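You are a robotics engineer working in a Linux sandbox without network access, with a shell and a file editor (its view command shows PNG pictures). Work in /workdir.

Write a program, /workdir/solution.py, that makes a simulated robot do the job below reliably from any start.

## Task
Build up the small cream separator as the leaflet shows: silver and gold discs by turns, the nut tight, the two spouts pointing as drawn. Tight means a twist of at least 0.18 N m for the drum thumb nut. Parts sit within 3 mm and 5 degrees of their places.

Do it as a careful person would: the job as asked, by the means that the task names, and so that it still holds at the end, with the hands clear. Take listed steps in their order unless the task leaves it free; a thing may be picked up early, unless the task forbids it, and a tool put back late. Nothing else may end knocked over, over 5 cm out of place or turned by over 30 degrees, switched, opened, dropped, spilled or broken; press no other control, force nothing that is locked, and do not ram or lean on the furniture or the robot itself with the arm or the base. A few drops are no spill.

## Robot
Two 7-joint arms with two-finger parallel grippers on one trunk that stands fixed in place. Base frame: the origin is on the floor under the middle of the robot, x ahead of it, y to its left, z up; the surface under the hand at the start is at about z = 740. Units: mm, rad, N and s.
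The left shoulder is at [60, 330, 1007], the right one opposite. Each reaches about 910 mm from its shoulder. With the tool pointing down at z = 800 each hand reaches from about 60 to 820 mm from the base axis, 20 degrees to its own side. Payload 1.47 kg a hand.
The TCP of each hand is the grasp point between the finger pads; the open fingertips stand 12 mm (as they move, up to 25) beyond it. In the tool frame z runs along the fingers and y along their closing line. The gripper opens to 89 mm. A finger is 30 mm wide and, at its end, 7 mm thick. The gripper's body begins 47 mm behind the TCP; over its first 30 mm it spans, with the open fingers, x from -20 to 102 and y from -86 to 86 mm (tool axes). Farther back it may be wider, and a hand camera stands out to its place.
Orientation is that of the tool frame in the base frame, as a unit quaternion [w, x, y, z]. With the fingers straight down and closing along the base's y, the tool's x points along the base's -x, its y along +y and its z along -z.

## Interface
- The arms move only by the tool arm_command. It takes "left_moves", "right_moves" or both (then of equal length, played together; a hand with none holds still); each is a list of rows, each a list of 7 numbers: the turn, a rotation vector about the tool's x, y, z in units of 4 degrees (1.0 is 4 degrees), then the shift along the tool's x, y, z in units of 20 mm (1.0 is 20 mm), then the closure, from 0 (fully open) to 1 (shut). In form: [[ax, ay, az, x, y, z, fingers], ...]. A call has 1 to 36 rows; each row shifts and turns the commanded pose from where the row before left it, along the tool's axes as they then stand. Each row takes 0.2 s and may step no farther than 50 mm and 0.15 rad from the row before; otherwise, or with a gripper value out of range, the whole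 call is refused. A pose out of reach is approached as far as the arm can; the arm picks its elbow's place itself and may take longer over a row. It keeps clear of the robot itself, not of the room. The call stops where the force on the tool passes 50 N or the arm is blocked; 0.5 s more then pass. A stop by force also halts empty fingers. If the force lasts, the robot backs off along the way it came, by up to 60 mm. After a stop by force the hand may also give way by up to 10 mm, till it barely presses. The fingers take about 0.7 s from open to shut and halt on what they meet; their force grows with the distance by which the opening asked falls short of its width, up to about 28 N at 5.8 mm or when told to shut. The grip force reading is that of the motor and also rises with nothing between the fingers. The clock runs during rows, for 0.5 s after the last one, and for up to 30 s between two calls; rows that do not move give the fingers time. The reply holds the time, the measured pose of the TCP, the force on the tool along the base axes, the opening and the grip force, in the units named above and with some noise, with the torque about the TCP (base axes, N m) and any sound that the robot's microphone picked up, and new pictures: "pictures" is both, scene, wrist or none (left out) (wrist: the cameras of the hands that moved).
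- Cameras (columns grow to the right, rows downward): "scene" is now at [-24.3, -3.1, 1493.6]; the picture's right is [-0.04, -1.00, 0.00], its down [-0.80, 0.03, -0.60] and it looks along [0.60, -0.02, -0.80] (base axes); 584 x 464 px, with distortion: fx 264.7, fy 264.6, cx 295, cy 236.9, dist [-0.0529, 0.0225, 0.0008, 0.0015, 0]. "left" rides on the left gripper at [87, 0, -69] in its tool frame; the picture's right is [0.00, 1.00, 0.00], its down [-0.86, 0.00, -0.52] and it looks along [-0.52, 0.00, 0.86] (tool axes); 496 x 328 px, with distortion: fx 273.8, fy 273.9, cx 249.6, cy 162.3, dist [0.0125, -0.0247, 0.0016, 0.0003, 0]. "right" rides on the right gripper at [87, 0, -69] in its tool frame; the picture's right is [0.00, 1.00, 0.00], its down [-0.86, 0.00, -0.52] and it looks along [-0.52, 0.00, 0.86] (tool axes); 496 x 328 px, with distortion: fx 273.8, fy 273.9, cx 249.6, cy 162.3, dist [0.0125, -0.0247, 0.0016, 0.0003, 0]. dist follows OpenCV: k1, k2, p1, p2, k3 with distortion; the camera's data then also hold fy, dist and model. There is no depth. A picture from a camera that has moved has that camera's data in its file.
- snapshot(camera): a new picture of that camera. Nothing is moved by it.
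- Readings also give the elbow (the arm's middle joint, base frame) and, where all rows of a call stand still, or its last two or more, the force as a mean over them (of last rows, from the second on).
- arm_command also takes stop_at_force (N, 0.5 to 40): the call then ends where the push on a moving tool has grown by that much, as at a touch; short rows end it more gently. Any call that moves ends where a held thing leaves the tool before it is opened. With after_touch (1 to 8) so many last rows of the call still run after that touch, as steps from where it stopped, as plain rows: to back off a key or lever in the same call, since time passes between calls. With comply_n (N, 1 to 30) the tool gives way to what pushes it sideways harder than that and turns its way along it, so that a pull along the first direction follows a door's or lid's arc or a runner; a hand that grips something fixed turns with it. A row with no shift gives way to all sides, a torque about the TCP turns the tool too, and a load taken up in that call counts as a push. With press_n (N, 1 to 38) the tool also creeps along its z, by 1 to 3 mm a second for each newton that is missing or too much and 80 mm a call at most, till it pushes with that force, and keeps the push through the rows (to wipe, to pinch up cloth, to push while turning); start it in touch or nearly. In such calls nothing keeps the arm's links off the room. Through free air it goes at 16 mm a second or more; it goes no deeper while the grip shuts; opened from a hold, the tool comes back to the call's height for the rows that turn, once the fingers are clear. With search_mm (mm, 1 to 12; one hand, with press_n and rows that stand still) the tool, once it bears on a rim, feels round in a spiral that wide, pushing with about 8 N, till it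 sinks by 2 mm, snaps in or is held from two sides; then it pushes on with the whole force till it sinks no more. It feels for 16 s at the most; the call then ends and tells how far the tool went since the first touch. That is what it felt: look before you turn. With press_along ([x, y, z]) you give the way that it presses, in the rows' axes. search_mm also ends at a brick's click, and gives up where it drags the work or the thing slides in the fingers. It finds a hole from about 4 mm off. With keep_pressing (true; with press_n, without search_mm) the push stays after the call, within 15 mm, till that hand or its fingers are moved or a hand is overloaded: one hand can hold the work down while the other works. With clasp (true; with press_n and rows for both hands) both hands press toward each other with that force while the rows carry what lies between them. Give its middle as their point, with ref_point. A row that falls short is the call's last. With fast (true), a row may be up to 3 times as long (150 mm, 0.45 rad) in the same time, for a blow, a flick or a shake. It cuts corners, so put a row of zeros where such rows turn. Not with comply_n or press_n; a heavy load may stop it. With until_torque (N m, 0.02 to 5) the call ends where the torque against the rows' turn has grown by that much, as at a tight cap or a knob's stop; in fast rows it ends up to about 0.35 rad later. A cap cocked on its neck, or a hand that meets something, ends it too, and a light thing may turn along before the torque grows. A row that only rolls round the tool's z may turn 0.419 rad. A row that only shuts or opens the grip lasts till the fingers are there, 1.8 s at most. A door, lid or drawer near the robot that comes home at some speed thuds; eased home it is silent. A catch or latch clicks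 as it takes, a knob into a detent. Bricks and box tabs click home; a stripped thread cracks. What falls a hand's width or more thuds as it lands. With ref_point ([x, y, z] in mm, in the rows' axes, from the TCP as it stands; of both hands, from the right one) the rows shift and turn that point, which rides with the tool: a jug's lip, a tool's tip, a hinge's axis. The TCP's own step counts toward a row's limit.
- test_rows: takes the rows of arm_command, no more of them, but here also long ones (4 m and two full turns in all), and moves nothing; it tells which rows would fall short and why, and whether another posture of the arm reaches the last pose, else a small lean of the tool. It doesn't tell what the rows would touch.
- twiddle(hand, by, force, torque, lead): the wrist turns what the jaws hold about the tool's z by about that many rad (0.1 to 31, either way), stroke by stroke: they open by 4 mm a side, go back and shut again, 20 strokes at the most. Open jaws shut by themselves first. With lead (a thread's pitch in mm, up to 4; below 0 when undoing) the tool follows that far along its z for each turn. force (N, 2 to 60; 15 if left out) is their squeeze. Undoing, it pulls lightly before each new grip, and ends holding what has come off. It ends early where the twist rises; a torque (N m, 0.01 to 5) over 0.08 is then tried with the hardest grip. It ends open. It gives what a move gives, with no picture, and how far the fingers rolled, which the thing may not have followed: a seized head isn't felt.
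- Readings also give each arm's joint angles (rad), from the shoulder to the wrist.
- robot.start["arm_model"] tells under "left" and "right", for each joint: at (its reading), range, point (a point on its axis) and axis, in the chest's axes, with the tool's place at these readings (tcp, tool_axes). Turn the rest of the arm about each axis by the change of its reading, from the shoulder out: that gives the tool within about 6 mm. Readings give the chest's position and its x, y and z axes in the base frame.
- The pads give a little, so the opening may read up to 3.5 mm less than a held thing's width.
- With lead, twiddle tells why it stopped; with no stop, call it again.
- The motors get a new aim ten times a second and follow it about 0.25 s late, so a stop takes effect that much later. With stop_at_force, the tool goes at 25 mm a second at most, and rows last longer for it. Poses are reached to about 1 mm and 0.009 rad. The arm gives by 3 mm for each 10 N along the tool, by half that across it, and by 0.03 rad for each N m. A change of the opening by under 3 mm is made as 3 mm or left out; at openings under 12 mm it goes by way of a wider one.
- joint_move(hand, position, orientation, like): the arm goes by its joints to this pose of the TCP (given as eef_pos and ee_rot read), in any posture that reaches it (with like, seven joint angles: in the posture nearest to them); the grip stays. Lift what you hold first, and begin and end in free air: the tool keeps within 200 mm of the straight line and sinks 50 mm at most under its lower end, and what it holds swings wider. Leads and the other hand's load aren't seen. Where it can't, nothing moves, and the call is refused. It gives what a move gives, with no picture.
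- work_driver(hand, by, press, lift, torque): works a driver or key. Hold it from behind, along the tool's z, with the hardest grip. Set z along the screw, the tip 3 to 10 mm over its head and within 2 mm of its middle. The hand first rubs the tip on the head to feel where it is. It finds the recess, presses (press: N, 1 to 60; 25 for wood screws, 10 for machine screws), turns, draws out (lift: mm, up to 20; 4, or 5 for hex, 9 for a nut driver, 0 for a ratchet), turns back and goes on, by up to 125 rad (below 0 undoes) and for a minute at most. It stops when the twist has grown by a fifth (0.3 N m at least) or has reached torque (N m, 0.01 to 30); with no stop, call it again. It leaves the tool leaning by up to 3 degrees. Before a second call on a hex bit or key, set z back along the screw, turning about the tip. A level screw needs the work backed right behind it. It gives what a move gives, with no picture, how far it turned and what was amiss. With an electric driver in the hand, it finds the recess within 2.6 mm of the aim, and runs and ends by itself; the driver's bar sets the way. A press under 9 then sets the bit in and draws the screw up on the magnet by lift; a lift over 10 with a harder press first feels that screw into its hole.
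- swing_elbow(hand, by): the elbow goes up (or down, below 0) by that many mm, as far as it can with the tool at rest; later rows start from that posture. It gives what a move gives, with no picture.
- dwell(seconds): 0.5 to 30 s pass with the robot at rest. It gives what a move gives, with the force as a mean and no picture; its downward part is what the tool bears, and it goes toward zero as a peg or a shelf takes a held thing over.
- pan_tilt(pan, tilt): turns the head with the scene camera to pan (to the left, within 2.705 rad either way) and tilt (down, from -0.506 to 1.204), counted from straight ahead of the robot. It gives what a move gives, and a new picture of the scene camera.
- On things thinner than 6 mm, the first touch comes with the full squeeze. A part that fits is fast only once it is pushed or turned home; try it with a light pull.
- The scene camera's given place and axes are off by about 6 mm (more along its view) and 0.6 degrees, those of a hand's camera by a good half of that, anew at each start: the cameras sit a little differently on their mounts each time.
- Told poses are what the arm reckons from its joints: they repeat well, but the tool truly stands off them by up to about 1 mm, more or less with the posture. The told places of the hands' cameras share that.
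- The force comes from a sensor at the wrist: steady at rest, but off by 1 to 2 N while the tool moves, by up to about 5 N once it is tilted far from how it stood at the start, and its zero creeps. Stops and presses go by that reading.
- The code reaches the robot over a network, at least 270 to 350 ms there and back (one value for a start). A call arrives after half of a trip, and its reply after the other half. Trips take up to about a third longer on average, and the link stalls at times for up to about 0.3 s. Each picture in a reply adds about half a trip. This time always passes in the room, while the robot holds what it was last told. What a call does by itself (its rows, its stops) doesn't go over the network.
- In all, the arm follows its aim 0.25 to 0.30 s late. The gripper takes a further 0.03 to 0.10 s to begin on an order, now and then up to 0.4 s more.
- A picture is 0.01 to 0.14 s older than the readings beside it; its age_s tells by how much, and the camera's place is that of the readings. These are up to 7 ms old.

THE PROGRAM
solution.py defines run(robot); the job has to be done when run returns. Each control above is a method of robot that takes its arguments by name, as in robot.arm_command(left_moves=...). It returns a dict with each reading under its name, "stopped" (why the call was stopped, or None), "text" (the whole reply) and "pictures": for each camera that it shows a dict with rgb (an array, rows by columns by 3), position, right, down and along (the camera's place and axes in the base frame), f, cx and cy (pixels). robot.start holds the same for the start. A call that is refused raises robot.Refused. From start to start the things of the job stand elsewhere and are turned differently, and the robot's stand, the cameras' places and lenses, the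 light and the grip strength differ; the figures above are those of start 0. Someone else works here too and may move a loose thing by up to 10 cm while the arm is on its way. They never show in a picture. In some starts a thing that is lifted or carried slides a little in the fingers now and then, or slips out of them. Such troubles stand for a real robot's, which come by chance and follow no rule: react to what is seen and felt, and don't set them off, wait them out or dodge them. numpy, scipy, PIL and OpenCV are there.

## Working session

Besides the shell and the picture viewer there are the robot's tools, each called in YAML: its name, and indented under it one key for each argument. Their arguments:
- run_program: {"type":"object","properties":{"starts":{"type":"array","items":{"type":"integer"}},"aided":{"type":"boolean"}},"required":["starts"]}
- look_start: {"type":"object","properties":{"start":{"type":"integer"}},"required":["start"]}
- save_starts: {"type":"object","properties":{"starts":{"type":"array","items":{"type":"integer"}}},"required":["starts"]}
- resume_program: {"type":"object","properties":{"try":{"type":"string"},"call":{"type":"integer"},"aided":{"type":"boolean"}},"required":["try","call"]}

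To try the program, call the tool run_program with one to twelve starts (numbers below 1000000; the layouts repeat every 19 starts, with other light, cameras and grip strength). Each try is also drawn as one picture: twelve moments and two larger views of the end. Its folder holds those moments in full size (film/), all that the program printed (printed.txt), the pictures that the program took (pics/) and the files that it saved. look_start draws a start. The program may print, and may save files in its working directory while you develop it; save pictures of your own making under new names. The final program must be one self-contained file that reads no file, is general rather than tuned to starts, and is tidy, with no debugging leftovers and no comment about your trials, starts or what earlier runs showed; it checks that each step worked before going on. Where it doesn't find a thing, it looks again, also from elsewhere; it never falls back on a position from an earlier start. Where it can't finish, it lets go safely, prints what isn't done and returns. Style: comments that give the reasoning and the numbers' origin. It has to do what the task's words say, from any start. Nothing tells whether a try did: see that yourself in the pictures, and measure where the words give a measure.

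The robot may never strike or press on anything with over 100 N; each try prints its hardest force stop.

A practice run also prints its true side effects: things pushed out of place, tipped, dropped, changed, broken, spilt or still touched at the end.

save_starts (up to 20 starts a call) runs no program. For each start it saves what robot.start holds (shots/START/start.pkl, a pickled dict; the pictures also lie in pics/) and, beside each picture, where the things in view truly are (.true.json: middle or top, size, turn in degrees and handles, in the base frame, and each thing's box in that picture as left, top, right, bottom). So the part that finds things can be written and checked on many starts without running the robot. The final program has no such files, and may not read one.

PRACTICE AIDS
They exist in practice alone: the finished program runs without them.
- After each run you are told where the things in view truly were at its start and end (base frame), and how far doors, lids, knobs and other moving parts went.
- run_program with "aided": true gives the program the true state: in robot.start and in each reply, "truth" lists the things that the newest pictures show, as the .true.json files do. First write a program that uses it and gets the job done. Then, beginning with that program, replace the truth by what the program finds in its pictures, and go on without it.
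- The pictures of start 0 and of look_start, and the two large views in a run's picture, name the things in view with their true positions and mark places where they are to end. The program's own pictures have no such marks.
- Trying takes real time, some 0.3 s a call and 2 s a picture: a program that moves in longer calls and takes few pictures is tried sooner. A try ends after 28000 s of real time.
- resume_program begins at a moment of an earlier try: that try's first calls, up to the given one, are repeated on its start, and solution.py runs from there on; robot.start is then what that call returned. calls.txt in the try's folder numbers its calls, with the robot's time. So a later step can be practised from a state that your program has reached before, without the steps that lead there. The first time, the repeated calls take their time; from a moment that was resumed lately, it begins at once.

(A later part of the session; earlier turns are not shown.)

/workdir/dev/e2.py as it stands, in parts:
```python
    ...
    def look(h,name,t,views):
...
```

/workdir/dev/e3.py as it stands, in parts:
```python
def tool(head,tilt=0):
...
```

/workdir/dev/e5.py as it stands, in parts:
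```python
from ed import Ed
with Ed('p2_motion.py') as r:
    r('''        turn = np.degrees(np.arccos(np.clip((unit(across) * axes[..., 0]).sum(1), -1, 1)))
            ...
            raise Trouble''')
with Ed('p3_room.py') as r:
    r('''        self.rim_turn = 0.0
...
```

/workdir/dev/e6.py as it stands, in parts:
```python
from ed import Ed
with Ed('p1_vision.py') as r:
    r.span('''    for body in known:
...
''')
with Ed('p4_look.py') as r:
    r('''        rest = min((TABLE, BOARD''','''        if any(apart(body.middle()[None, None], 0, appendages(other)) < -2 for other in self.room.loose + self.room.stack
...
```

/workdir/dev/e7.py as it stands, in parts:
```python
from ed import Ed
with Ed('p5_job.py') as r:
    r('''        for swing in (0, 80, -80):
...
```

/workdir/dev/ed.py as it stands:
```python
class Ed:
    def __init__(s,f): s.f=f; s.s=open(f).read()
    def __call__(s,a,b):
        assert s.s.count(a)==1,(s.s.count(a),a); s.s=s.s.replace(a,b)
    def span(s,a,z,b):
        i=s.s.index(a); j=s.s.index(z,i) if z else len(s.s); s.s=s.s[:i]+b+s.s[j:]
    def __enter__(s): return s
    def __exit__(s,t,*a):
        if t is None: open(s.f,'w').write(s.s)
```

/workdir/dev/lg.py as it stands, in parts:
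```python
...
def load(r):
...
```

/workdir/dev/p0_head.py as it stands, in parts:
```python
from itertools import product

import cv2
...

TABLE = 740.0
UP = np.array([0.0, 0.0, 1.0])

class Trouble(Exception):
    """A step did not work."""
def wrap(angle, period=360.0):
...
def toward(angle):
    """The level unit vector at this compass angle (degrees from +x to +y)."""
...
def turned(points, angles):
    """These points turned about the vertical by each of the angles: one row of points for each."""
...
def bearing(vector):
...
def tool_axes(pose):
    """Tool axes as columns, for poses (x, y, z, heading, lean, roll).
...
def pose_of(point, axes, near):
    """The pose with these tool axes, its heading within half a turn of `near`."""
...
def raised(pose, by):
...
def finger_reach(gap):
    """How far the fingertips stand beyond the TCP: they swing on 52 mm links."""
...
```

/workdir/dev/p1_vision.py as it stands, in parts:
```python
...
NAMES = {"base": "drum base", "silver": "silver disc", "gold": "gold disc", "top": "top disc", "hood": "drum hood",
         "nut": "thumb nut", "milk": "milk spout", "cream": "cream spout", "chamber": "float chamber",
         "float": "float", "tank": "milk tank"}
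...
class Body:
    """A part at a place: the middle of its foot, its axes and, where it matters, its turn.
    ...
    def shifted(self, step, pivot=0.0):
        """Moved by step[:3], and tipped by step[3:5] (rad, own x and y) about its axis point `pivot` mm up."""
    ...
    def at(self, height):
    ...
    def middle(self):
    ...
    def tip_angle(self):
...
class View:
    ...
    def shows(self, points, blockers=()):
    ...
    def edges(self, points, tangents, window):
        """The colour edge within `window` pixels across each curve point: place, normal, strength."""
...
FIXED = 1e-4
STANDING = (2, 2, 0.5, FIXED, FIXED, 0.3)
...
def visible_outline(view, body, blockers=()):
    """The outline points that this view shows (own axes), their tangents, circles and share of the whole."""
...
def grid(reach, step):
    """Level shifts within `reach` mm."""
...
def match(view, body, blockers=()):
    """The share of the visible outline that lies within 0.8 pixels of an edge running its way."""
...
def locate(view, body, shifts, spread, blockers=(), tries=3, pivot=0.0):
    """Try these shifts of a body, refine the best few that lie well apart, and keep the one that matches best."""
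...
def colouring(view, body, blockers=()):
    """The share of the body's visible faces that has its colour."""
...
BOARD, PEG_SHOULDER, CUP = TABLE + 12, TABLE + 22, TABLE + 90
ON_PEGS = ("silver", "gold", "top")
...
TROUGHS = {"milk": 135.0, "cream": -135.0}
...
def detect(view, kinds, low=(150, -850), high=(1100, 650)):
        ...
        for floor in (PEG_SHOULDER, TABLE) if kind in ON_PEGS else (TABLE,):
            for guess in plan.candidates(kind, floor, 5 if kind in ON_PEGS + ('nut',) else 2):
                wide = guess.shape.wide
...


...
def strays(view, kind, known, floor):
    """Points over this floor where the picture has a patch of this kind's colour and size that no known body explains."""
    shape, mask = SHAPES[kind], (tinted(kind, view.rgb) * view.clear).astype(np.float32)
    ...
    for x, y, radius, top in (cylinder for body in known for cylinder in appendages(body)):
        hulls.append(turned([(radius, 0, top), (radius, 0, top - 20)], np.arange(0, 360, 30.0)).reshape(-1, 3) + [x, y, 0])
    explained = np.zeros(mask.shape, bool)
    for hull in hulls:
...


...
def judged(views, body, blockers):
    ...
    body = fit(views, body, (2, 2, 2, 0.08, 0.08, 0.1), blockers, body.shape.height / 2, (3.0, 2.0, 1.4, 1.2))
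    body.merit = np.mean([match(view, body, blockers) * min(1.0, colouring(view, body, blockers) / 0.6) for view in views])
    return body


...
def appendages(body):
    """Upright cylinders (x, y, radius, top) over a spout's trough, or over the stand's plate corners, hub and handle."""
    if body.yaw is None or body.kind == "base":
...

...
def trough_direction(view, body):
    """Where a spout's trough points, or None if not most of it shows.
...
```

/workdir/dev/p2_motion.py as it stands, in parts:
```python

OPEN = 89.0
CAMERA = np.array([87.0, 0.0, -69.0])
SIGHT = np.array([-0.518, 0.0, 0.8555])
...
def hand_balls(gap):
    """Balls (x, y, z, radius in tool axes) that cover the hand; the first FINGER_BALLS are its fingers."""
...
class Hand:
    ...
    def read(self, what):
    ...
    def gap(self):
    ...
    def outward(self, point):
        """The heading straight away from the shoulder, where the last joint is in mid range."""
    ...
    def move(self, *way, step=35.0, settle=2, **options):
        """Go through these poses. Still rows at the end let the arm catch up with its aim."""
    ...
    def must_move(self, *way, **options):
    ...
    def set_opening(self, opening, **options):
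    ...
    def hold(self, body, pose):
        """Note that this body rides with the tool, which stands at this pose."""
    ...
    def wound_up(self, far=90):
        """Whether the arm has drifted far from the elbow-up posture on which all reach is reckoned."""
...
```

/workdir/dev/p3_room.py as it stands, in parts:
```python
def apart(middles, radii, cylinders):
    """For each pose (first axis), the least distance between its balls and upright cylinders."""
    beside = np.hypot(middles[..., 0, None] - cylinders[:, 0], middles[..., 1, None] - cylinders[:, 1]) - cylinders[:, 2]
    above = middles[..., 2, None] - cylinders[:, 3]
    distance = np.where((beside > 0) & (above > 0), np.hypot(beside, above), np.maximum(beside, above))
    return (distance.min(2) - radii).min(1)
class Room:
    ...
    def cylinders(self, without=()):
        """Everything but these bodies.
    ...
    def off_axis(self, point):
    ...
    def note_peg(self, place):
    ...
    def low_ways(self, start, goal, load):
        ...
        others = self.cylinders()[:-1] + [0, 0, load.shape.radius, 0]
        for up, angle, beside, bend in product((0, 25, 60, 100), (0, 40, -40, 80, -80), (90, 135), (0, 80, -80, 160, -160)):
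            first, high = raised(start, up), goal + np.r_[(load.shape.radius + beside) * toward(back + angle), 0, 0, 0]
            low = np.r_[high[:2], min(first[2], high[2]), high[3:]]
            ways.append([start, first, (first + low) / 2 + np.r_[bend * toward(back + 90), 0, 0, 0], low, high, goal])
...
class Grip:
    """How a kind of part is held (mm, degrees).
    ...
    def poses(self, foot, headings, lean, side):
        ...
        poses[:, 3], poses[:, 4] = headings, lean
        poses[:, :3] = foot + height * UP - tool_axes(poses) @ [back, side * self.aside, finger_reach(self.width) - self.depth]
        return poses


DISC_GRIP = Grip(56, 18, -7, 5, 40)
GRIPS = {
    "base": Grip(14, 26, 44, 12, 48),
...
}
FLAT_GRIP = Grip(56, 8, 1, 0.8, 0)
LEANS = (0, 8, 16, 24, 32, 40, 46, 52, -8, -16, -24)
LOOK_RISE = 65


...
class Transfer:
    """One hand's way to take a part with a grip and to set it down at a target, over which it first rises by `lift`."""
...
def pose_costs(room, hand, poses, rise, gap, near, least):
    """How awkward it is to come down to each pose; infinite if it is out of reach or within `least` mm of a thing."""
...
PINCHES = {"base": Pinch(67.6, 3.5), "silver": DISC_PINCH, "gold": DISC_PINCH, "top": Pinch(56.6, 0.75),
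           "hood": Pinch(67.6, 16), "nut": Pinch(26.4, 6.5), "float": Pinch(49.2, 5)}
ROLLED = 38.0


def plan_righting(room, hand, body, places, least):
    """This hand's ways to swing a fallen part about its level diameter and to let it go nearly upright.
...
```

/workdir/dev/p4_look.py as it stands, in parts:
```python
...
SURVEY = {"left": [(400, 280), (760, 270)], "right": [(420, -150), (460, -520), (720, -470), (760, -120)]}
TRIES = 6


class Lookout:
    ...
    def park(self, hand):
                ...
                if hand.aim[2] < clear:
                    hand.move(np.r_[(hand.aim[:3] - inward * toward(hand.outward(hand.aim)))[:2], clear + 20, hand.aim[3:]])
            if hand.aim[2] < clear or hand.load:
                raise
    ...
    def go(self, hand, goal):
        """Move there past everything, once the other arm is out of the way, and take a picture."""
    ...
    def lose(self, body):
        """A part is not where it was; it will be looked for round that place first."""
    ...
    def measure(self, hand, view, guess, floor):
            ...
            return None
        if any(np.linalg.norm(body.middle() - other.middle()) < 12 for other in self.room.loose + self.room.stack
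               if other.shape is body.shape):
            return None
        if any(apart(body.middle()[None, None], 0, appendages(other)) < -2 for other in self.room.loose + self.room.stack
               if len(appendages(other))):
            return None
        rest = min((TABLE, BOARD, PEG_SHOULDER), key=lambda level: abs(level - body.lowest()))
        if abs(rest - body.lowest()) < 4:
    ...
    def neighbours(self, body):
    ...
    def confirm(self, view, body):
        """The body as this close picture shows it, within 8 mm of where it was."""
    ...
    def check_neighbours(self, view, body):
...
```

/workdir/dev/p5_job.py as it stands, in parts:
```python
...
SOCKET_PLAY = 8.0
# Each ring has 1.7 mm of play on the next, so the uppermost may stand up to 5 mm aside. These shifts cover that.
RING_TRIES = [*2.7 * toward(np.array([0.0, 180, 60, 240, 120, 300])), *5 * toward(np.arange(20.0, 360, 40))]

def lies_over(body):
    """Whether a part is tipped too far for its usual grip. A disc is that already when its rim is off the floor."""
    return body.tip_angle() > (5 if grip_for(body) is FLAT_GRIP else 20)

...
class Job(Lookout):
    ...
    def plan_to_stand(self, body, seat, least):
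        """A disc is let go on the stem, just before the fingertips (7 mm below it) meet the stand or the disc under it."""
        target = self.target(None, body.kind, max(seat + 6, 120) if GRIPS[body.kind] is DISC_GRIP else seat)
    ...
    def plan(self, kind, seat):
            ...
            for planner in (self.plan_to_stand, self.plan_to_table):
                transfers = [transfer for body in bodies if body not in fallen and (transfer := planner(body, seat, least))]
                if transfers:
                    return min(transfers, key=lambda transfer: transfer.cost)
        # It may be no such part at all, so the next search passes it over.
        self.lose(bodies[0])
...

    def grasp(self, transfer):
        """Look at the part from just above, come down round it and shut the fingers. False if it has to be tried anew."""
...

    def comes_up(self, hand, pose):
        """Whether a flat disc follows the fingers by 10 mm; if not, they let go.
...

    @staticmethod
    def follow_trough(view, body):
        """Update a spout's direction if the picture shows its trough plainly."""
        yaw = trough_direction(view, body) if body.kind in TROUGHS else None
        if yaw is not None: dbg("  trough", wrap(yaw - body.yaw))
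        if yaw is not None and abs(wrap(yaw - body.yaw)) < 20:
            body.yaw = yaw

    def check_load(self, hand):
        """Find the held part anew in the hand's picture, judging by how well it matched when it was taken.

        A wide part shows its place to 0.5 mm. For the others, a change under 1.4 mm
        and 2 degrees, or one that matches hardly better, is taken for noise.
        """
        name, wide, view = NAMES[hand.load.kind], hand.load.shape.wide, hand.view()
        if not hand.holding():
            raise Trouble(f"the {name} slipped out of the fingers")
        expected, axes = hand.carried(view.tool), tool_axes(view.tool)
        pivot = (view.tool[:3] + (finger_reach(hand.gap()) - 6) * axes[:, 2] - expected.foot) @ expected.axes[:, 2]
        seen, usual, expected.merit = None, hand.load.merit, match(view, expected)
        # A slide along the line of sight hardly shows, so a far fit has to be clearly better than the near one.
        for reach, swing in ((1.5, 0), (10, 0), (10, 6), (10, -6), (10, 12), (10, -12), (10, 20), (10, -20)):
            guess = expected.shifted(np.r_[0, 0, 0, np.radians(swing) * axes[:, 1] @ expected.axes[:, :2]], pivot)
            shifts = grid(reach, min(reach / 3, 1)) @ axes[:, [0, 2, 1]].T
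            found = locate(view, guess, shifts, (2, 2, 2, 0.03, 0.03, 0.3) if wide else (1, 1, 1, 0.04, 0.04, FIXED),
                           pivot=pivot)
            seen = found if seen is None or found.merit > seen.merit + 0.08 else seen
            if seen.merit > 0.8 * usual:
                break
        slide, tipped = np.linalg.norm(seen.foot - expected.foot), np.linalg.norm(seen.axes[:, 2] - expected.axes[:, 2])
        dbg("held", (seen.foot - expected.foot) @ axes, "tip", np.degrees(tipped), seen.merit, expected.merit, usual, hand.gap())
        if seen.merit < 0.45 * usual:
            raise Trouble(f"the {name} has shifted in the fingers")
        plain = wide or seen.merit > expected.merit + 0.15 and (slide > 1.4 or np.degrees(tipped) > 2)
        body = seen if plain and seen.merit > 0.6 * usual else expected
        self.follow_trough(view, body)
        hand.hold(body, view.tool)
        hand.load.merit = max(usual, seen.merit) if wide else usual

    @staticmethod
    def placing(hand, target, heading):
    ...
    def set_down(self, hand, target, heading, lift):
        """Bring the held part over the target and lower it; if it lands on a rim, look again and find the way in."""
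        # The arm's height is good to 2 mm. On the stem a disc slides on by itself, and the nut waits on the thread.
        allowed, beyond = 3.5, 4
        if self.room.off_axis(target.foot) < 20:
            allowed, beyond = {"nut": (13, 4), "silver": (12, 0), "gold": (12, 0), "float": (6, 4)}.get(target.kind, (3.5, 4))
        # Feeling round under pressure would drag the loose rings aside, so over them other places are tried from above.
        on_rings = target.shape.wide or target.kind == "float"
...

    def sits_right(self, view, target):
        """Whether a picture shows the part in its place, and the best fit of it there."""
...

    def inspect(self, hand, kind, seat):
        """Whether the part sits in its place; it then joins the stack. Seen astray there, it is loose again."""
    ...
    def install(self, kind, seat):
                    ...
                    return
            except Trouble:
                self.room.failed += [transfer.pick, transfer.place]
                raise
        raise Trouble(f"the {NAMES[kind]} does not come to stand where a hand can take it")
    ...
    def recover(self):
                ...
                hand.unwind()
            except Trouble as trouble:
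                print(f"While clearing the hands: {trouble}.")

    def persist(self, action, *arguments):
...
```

```bash
cd /workdir/dev; grep -l Traceback ../runs/0[23]*/dbg.txt; cat > /tmp/e.py <<'E'
from ed import Ed
with Ed('p0_head.py') as r:
    r('''from itertools import product
''','''"""Builds up the small cream separator as its leaflet shows.

The head camera finds the stand and the leaflet. Each hand's camera is then
calibrated on the stand, and finds the parts by fitting their circular edges.
Each part is looked at before it is taken, while it is held and once it is in
place. A part that was moved or has slipped is searched for and taken anew.

Lengths are in mm and angles in degrees, in the base frame, unless told otherwise.
"""
from itertools import product
''')
    r('''TABLE = 740.0
''','''# The height of the work surface, as the task gives it.
TABLE = 740.0
''')
with Ed('p1_vision.py') as r:
    r('''"""Points over this floor where the picture has a patch of this kind's colour and size that no known body explains."""''',
      '''"""Points over this floor with a patch of this kind's colour and size that no known body explains."""''')
    r('''        hulls.append(turned([(radius, 0, top), (radius, 0, top - 20)], np.arange(0, 360, 30.0)).reshape(-1, 3) + [x, y, 0])
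''','''        band = turned([(radius, 0, top), (radius, 0, top - 20)], np.arange(0, 360, 30.0))
        hulls.append(band.reshape(-1, 3) + [x, y, 0])
''')
    r('''    body.merit = np.mean([match(view, body, blockers) * min(1.0, colouring(view, body, blockers) / 0.6) for view in views])
''','''    body.merit = np.mean([match(view, body, blockers) * min(1.0, colouring(view, body, blockers) / 0.6)
                          for view in views])
''')
    r('''"""Upright cylinders (x, y, radius, top) over a spout's trough, or over the stand's plate corners, hub and handle."""''',
      '''"""Upright cylinders (x, y, radius, top) over a spout's trough, or the stand's plate corners, hub and handle."""''')
    r("ON_PEGS + ('nut',)",'ON_PEGS + ("nut",)')
with Ed('p3_room.py') as r:
    r('''    beside = np.hypot(middles[..., 0, None] - cylinders[:, 0], middles[..., 1, None] - cylinders[:, 1]) - cylinders[:, 2]
    above = middles[..., 2, None] - cylinders[:, 3]
''','''    x, y, radius, top = cylinders.T
    beside = np.hypot(middles[..., 0, None] - x, middles[..., 1, None] - y) - radius
    above = middles[..., 2, None] - top
''')
    r('''        for up, angle, beside, bend in product((0, 25, 60, 100), (0, 40, -40, 80, -80), (90, 135), (0, 80, -80, 160, -160)):
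''','''        for up, angle, beside, bend in product((0, 25, 60, 100), (0, 40, -40, 80, -80), (90, 135),
                                               (0, 80, -80, 160, -160)):
''')
    r('''        poses[:, :3] = foot + height * UP - tool_axes(poses) @ [back, side * self.aside, finger_reach(self.width) - self.depth]
''','''        held = [back, side * self.aside, finger_reach(self.width) - self.depth]
        poses[:, :3] = foot + height * UP - tool_axes(poses) @ held
''')
    r('''DISC_GRIP = Grip(56, 18, -7, 5, 40)
''','''# The widths are those of the shapes above; the leans are as far as the hand stays clear of the part itself.
DISC_GRIP = Grip(56, 18, -7, 5, 40)
''')
    r('''FLAT_GRIP = Grip(56, 8, 1, 0.8, 0)
''','''# A disc that lies on the table offers only its 1.5 mm rim to the very fingertips.
FLAT_GRIP = Grip(56, 8, 1, 0.8, 0)
''')
    r('''LOOK_RISE = 65
''','''# From this far over its grip the open fingers clear a part, and the camera shows all of it.
LOOK_RISE = 65
''')
    r('''ROLLED = 38.0
''','''# A disc that is rolled down to this tilt falls onto its foot, as it topples only at 73 degrees.
ROLLED = 38.0
''')
    r.span('def plan_righting(',None,'''def pinch_picks(room, hand, body, headings, leans, least):
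    """For each heading and lean, the cost and the pose of the best pinch of a fallen part."""
    pinch = PINCHES[body.kind]
    near = room.stack + [body] if room.off_axis(body.at(pinch.height)) < 60 else [body]
    best, picks = np.full(len(leans), np.inf), np.zeros((len(leans), 6))
    for twist in (0,) if abs(body.axes[2, 2]) > 0.99 else (0, 18, -18, 35, -35):
        poses, depths = pinch.poses(body, headings, leans, twist)
        costs = pose_costs(room, hand, poses, LOOK_RISE, pinch.opening, near, least)
        costs += 4 * (8 - depths) + 0.3 * abs(twist)
        better = (costs < best) & (depths > 1.5)
        best[better], picks[better] = costs[better], poses[better]
    return best, picks


def pinch_releases(room, hand, kind, places, leans):
    """Costs and poses for letting go, by place, heading and lean: as low as leaves the hand 6 mm over the table."""
    pinch = PINCHES[kind]
    spots = np.array([(*place, hand.outward(place) + turn, lean, 0)
                      for place in places for turn in range(-180, 180, 15) for lean in leans])
    balls = hand_balls(pinch.opening)
    spots[:, 2] += 6 + (balls[:, 3] - tool_axes(spots)[:, 2] @ balls[:, :3].T).max(1)
    ahead = np.c_[toward(spots[:, 3]), 0 * spots[:, :3]]
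    # Rolling a disc on its edge takes the hand up to 22 mm ahead or back.
    ends = [raised(spots + far * ahead, abs(far) / 2) for far in ((-22, 0, 22) if pinch.rolls else (0,))]
    costs = np.maximum.reduce([pose_costs(room, hand, poses, 60, pinch.opening, [Body(kind, places[0])], 4.0)
                               for poses in ends])
    return costs.reshape(len(places), -1, len(leans)), spots.reshape(len(places), -1, len(leans), 6)


def plan_righting(room, hand, body, places, least):
    """This hand's ways to swing a fallen part about its level diameter and to let it go nearly upright.

    From there it rocks onto its foot. Where the hand has no room for the swing,
    the part is just laid where the hand could lean over it by 60 degrees.
    """
    pinch, shape, axis = PINCHES[body.kind], body.shape, body.axes[:, 2]
    centre, leans = body.at(pinch.height), np.arange(-60.0, 81, 5)
    turns = np.arange(0.0, 360, 15) if abs(axis[2]) > 0.99 else bearing(axis) + np.array([0, 180])
    headings, tilts = np.array(list(product(hand.outward(centre) + wrap(turns - hand.outward(centre)), leans))).T
    first, picks = pinch_picks(room, hand, body, headings, tilts, least)
    if not np.isfinite(first).any():
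        return
    second, spots = pinch_releases(room, hand, body.kind, places, leans)
    roomy = second[..., list(leans).index(60)]
    topples = np.degrees(np.arctan2(shape.radius, shape.height / 2))
    for index in np.nonzero(np.isfinite(first))[0]:
        pick, cost, tilt = picks[index], first[index], tilts[index]
        tip = np.degrees(np.arctan2(axis @ toward(headings[index]), axis[2]))
        over = (centre - pick[:3]) @ tool_axes(pick)
        for number, lean in enumerate(leans):
            costs, left = second[..., number], wrap(tip - lean + tilt)
            if lean == tilt and abs(left) > topples - 10:
                costs = costs + 300 + (roomy if tip < 0 or abs(tip) > 170 else np.roll(roomy, 12, axis=1))
            elif abs(left) > (95 if pinch.rolls else max(topples - 10, abs(tip) - 90)):
                continue
            place = spots[..., number, :].reshape(-1, 6)[costs.argmin()]
            last = np.radians(min(abs(left), ROLLED) if pinch.rolls and abs(left) <= 95 else left)
            lowest = ((shape.hull - pinch.height * UP) @ [np.sin(last), 0, np.cos(last)]).min()
            drop = max(place[2] + tool_axes(place)[2] @ over + lowest - TABLE, 0)
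            total = (cost + costs.min() + max(abs(left) - 12, 0.2 * abs(left)) + 0.15 * (abs(tilt) + abs(lean))
                     + (4.0 if pinch.rolls else 0.8) * drop)
            if np.isfinite(total):
                yield Transfer(hand, pinch, body, pick, Body(body.kind, np.r_[place[:2], TABLE]), place, 60, total)
''')
with Ed('p2_motion.py') as r:
    r('''OPEN = 89.0
''','''# The widest opening, and the hand camera's place and line of sight in tool axes, as the task gives them.
OPEN = 89.0
''')
with Ed('p4_look.py') as r:
    r('''                    hand.move(np.r_[(hand.aim[:3] - inward * toward(hand.outward(hand.aim)))[:2], clear + 20, hand.aim[3:]])
''','''                    nearer = hand.aim[:3] - inward * toward(hand.outward(hand.aim))
                    hand.move(np.r_[nearer[:2], clear + 20, hand.aim[3:]])
''')
    r('''        except Trouble as trouble:
            dbg("  no look:", trouble)
''','''        except Trouble:
            dbg("  no look")
''')
    r('''        if any(np.linalg.norm(body.middle() - other.middle()) < 12 for other in self.room.loose + self.room.stack
               if other.shape is body.shape):
            return None
        if any(apart(body.middle()[None, None], 0, appendages(other)) < -2 for other in self.room.loose + self.room.stack
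               if len(appendages(other))):
            return None
''','''        # It may be a part that is known already, or a piece of a trough or of the crank.
        for other in self.room.loose + self.room.stack:
            if other.shape is body.shape and np.linalg.norm(body.middle() - other.middle()) < 12:
                return None
            if len(appendages(other)) and apart(body.middle()[None, None], 0, appendages(other)) < -2:
                return None
''')
    r('''TRIES = 6
''','''# How often a step is begun anew before it is given up.
TRIES = 6
''')
with Ed('p5_job.py') as r:
    r('''"""A disc is let go on the stem, just before the fingertips (7 mm below it) meet the stand or the disc under it."""''',
      '''"""A disc is let go on the stem, just before the fingertips (7 mm below it) meet what is under it."""''')
    r('''                transfers = [transfer for body in bodies if body not in fallen and (transfer := planner(body, seat, least))]
                if transfers:
                    return min(transfers, key=lambda transfer: transfer.cost)
''','''                transfers = (planner(body, seat, least) for body in bodies if body not in fallen)
                if transfer := easiest([filter(None, transfers)]):
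                    return transfer
''')
    r.span('    def grasp(','    def comes_up(','''    def aim_at(self, transfer):
        """Look at the part from just above its grip. Returns the grip's pose by that look, and the way up from it."""
        hand, body = transfer.hand, transfer.body
        dbg("=====", body.kind, hand.name, transfer.pick, transfer.place, transfer.cost)
        if hand.wound_up():
            dbg("unwind", np.degrees(hand.read("joint angles")), hand.read("elbow"))
            self.park(hand)
        TAG[0] = "look"
        hand.opening = transfer.grip.opening
        view = self.go(hand, raised(transfer.pick, LOOK_RISE))
        planned, seen = body.foot.copy(), self.confirm(view, body)
        self.check_neighbours(view, body)
        self.follow_trough(view, seen)
        if isinstance(transfer.grip, Pinch):
            body.foot += (seen.middle() - body.middle()) * [1, 1, 0]
            return transfer.pick + np.r_[body.foot - planned, 0, 0, 0], UP
        body.foot, body.axes, body.yaw = np.r_[seen.foot[:2], planned[2]], seen.axes, seen.yaw
        if abs(body.foot[2] - PEG_SHOULDER) < 1 and body.tip_angle() < 1:
            self.room.note_peg(body.foot)
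        tip = Rotation.align_vectors([seen.axes[:, 2]], [UP])[0].as_matrix()
        point = body.foot + tip @ (transfer.pick[:3] - planned)
        return pose_of(point, tip @ tool_axes(transfer.pick), transfer.pick[3]), seen.axes[:, 2]

    def come_down(self, transfer, pose, way_up):
        """Bring the open fingers round the part, ready to stop at a touch, and see that it is still there."""
        hand, body = transfer.hand, transfer.body
        TAG[0] = "down"
        hand.must_move(pose + np.r_[(LOOK_RISE - 10) * way_up, 0, 0, 0], settle=0)
        if not hand.move(pose, step=4, stop_at_force=7, pictures="wrist") and hand.aim[2] > pose[2] + 3:
            self.lose(body)
            raise Trouble(f"the fingers met something over the {NAMES[body.kind]}")
        if transfer.grip is FLAT_GRIP:
            # Feel for the table, and bear on it with about 4 N so that both fingertips lie on it.
            hand.move(raised(pose, -8), step=1, stop_at_force=4)
            hand.move(raised(hand.aim, -2), step=1, pictures="wrist")
            dbg("touch", hand.aim[2] - pose[2], hand.pose()[2] - pose[2], hand.read("wrist_force"))
        # In the hand's shade colours fade, so only the edges tell whether the part is still there.
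        view, blockers = hand.view(), self.neighbours(body)
        merit = locate(view, body, grid(3, 1), STANDING, blockers).merit
        dbg("down", merit, visible_outline(view, body, blockers)[3])
        if merit < 0.3 < visible_outline(view, body, blockers)[3]:
            self.lose(body)
            raise Trouble(f"the {NAMES[body.kind]} has gone from under the hand")

    def grasp(self, transfer):
        """Take the part, and learn where it sits in the hand. False if that has to be tried anew."""
        hand, body, grip = transfer.hand, transfer.body, transfer.grip
        pose, way_up = self.aim_at(transfer)
        self.come_down(transfer, pose, way_up)
        # The full squeeze comes at 6 mm under the width; asking for less would only shoot a slipping part away.
        TAG[0] = "shut"
        hand.set_opening(grip.width - 8, pictures="wrist")
        dbg("gap", hand.gap(), hand.read("finger_force"), hand.read("wrist_force"))
        view = hand.view()
        if grip is FLAT_GRIP and not self.comes_up(hand, pose):
            return False
        if abs(hand.gap() - grip.width) > (2.5 if grip.aside else 4.5):
            self.lose(body)
            raise Trouble(f"the {NAMES[body.kind]} is not between the fingers")
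        # The pads have centred the part and its height is still known, so this picture also tells its swell.
        # A wide part's size tells its height better than the arm does.
        shifts = grid(5, 1)[abs(grid(5, 1) @ tool_axes(pose)[:, 1]) < 1.2]
        spread = (1, 1, 1.5 if body.shape.wide else 0.02, FIXED, FIXED, 0.3)
        seen = locate(view, body, shifts, spread, self.neighbours(body))
        dbg("shut", seen.foot - body.foot, seen.merit, seen.swell)
        if body.kind in TROUGHS:
            # The wall has flats; settling on one, the pads swing the spout about themselves by up to 4 degrees.
            seen.yaw += wrap(bearing(seen.foot - view.tool[:3]) - bearing(body.foot - view.tool[:3]))
        hand.hold(seen if seen.merit > 0.45 and isinstance(grip, Grip) else body, view.tool)
        hand.load.merit = max(seen.merit, 0.5)
        hand.transfer, transfer.pick = transfer, pose
        self.room.loose.remove(body)
        return True

''')
    r('''        # The arm's height is good to 2 mm. On the stem a disc slides on by itself, and the nut waits on the thread.
        allowed, beyond = 3.5, 4
        if self.room.off_axis(target.foot) < 20:
            allowed, beyond = {"nut": (13, 4), "silver": (12, 0), "gold": (12, 0), "float": (6, 4)}.get(target.kind, (3.5, 4))
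''','''        allowed, beyond = LANDINGS.get(target.kind if self.room.off_axis(target.foot) < 20 else None, LANDINGS[None])
''')
    r('''# Each ring has 1.7 mm''','''# How far above its seat a part may come to rest, and how far below it the hand aims. The arm's height is good to 2 mm.
# On the stand a disc slides on by itself, the nut waits on the thread's start, and the float's well is 8 mm deep.
LANDINGS = {None: (3.5, 4), "silver": (12, 0), "gold": (12, 0), "nut": (13, 4), "float": (6, 4)}
# Each ring has 1.7 mm''')
    r.span('    def sits_right(','    def inspect(','''    @staticmethod
    def fit_wide(view, target):
        """The best fit of a wide part near its place, and how far it is from there."""
        shifts = (grid(7, 1) + HEIGHTS[:, None]).reshape(-1, 3)
        seen = locate(view, target, shifts, (1, 1, 2, 0.02, 0.02, 0.3))
        # With one side of its 8 mm skirt left on the rim, it stands 4 mm high and is tipped by about 0.11 rad.
        for tip in 0.11 * toward(np.arange(0.0, 360, 45)) if seen.merit < 0.75 else ():
            cocked = locate(view, target.shifted(np.r_[4 * UP, tip[:2]]), grid(7, 1), (2, 2, 2, 0.04, 0.04, 0.3))
            seen = cocked if cocked.merit > seen.merit + 0.05 else seen
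        return seen, seen.foot - target.foot

    def fit_small(self, view, target, rims):
        """The same for a small part. Its size tells its distance poorly, so it is held to the axis of the top rim."""
        stem = self.room.stack[1:2] if target.kind in ON_PEGS else []
        rim = Body(rims[-1].kind, np.r_[target.foot[:2], rims[-1].foot[2]])
        guess = target.shifted(np.r_[locate(view, rim, grid(5, 1), STANDING, [target]).foot - rim.foot, 0, 0])
        play = 0.3 if target.kind == "float" else 0.03
        spread = (play, play, 3, 0.02, 0.02, 0.3)
        seen = locate(view, guess, HEIGHTS, spread, rims + stem)
        if target.kind == "silver" and len(self.room.stack) == 2:
            # The bare drum base has a silver cone of its own, so that has to match worse than the disc does.
            bare = Body("base", np.r_[guess.foot[:2], stem[0].foot[2]])
            seen.merit *= locate(view, bare, HEIGHTS, spread, rims).merit < max(seen.merit, 0.7)
        return seen, seen.foot - guess.foot

    def sits_right(self, view, target):
        """Whether a picture shows the part in its place, and the best fit of it there if it shows at all."""
        rims = [body for body in self.room.stack if body.shape.wide]
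        seen, miss = self.fit_wide(view, target) if target.shape.wide else self.fit_small(view, target, rims)
        colour = colouring(view, seen, rims)
        # Glare dims a disc's edges, but its colour differs from that of the one under it.
        shown = colour > 0.5 and seen.merit > (0.4 if target.kind in ON_PEGS and colour > 0.85 else 0.55)
        dbg("check", target.kind, miss, "tip", seen.tip_angle(), seen.merit, colour)
        # A picture tells a small part's height only to 3 mm or so; a disc that stands high also holds up the hood.
        high = 3 if target.shape.wide else 6 if target.kind in ON_PEGS else 4.5
        # The task allows 3 mm and 5 degrees; the angles keep a margin for the fit's error.
        right = shown and np.hypot(*miss[:2]) < 3 and miss[2] < high and seen.tip_angle() < 3.5
        if target.kind in TROUGHS:
            seen.yaw = trough_direction(view, seen)
            dbg("  trough", seen.yaw)
            shown = shown and seen.yaw is not None
            right = right and shown and abs(wrap(seen.yaw - target.yaw)) < 3
        return right and (target.kind != "nut" or self.nut_tight), seen if shown else None

''')
    r('''

def lies_over(''','''# The heights over its seat at which a part is looked for on the stand.
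HEIGHTS = np.arange(-12.0, 13)[:, None] * UP


def lies_over(''')
    r('''            except Trouble as trouble:
                dbg("TROUBLE", trouble)
''','''            except (Trouble, ValueError, cv2.error) as trouble:
                # The last two come from a picture in which nothing can be fitted; that too calls for a new look.
                dbg("TROUBLE", trouble, "" if isinstance(trouble, Trouble) else traceback.format_exc())
''')
E
PYTHONPATH=. python3 /tmp/e.py; ./build.sh final=1; cd ..; awk 'length>120{print FNR": "$0}' solution.py; sed -n '/^class Job/,/def plan_to_stand/p' solution.py | head -5; grep -n -B3 -A3 "HEIGHTS = " solution.py; python3 - <<'E'
import ast,re
src=open('/workdir/solution.py').read(); t=ast.parse(src)
names=[n.name for n in ast.walk(t) if isinstance(n,(ast.FunctionDef,ast.ClassDef))]+[x.id for n in t.body if isinstance(n,ast.Assign) for x in ast.walk(n.targets[0]) if isinstance(x,ast.Name)]
print('unused defs',[n for n in names if len(re.findall(r'\b'+n+r'\b',src))<2])
for f in ast.walk(t):
    if isinstance(f,ast.FunctionDef):
        st={n.id for n in ast.walk(f) if isinstance(n,ast.Name) and isinstance(n.ctx,ast.Store)}|{a.arg for a in f.args.args}
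        ld={n.id for n in ast.walk(f) if isinstance(n,ast.Name) and isinstance(n.ctx,ast.Load)}
        u=st-ld-{'_','self'}
        if u: print(f.name,u)
attrs={n.attr for n in ast.walk(t) if isinstance(n,ast.Attribute) and isinstance(n.ctx,ast.Store)}-{n.attr for n in ast.walk(t) if isinstance(n,ast.Attribute) and isinstance(n.ctx,ast.Load)}
print('attrs',attrs)
E
```

```text
../runs/024_start19/dbg.txt
../runs/026_start22/dbg.txt
class Job(Lookout):
    """Builds the separator, one checked step after the other."""

    def __init__(self, robot):
        super().__init__(robot)
1574-# Each ring has 1.7 mm of play on the next, so the uppermost may stand up to 5 mm aside. These shifts cover that.
1575-RING_TRIES = [*2.7 * toward(np.array([0.0, 180, 60, 240, 120, 300])), *5 * toward(np.arange(20.0, 360, 40))]
1576-# The heights over its seat at which a part is looked for on the stand.
1577:HEIGHTS = np.arange(-12.0, 13)[:, None] * UP
1578-
1579-
1580-def lies_over(body):
unused defs []
attrs set()
```

```bash
cd /workdir/dev; ls; cat build.sh; wc -l p*.py ../solution.py; ls ../runs | tail -5
```

```text
bak
bak2
bak3
bd.py
bd2.py
build.py
build.sh
c1.py
c2.py
c3.py
c4.py
cal1.py
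cal2.py
ck.py
ck2.py
ck3.py
col1.py
core.py
det1.py
det2.py
det3.py
drops.py
dry.py
dry2.py
e1.py
e2.py
e3.py
e4.py
e5.py
e6.py
e7.py
ed.py
f1.py
fall.py
fin.py
fit.py
fl.py
g1.py
g2.pkl
g2.py
g3.py
gd.py
geo.py
h1.py
h2.py
hook.py
inh.py
jt.py
kin.py
leaf.py
leaf2.py
leaf3.py
lg.py
lib0.py
marks.py
mounts.pkl
old_p4.txt
p0_head.py
p1_vision.py
p2_motion.py
p3_room.py
p4_look.py
p5_job.py
plate.py
prof.py
r1.py
r2.py
r3.py
rg.py
rg2.py
rg3.py
rz.py
rz2.py
sheet.py
sl2.py
slides.py
sm.sh
t1.py
t2.py
t3.py
t9.py
tr.py
tro.py
tro2.py
tt.py
u1.py
u2.py
u3.py
why.py
x1.txt
x2.txt
#!/bin/sh
cd /workdir/dev; python3 build.py "$@"
    73 p0_head.py
   673 p1_vision.py
   211 p2_motion.py
   350 p3_room.py
   274 p4_look.py
   513 p5_job.py
    14 plate.py
     6 prof.py
  2049 ../solution.py
  4163 total
031_start50
031_start51
031_start52
031_start53
031_start54
```

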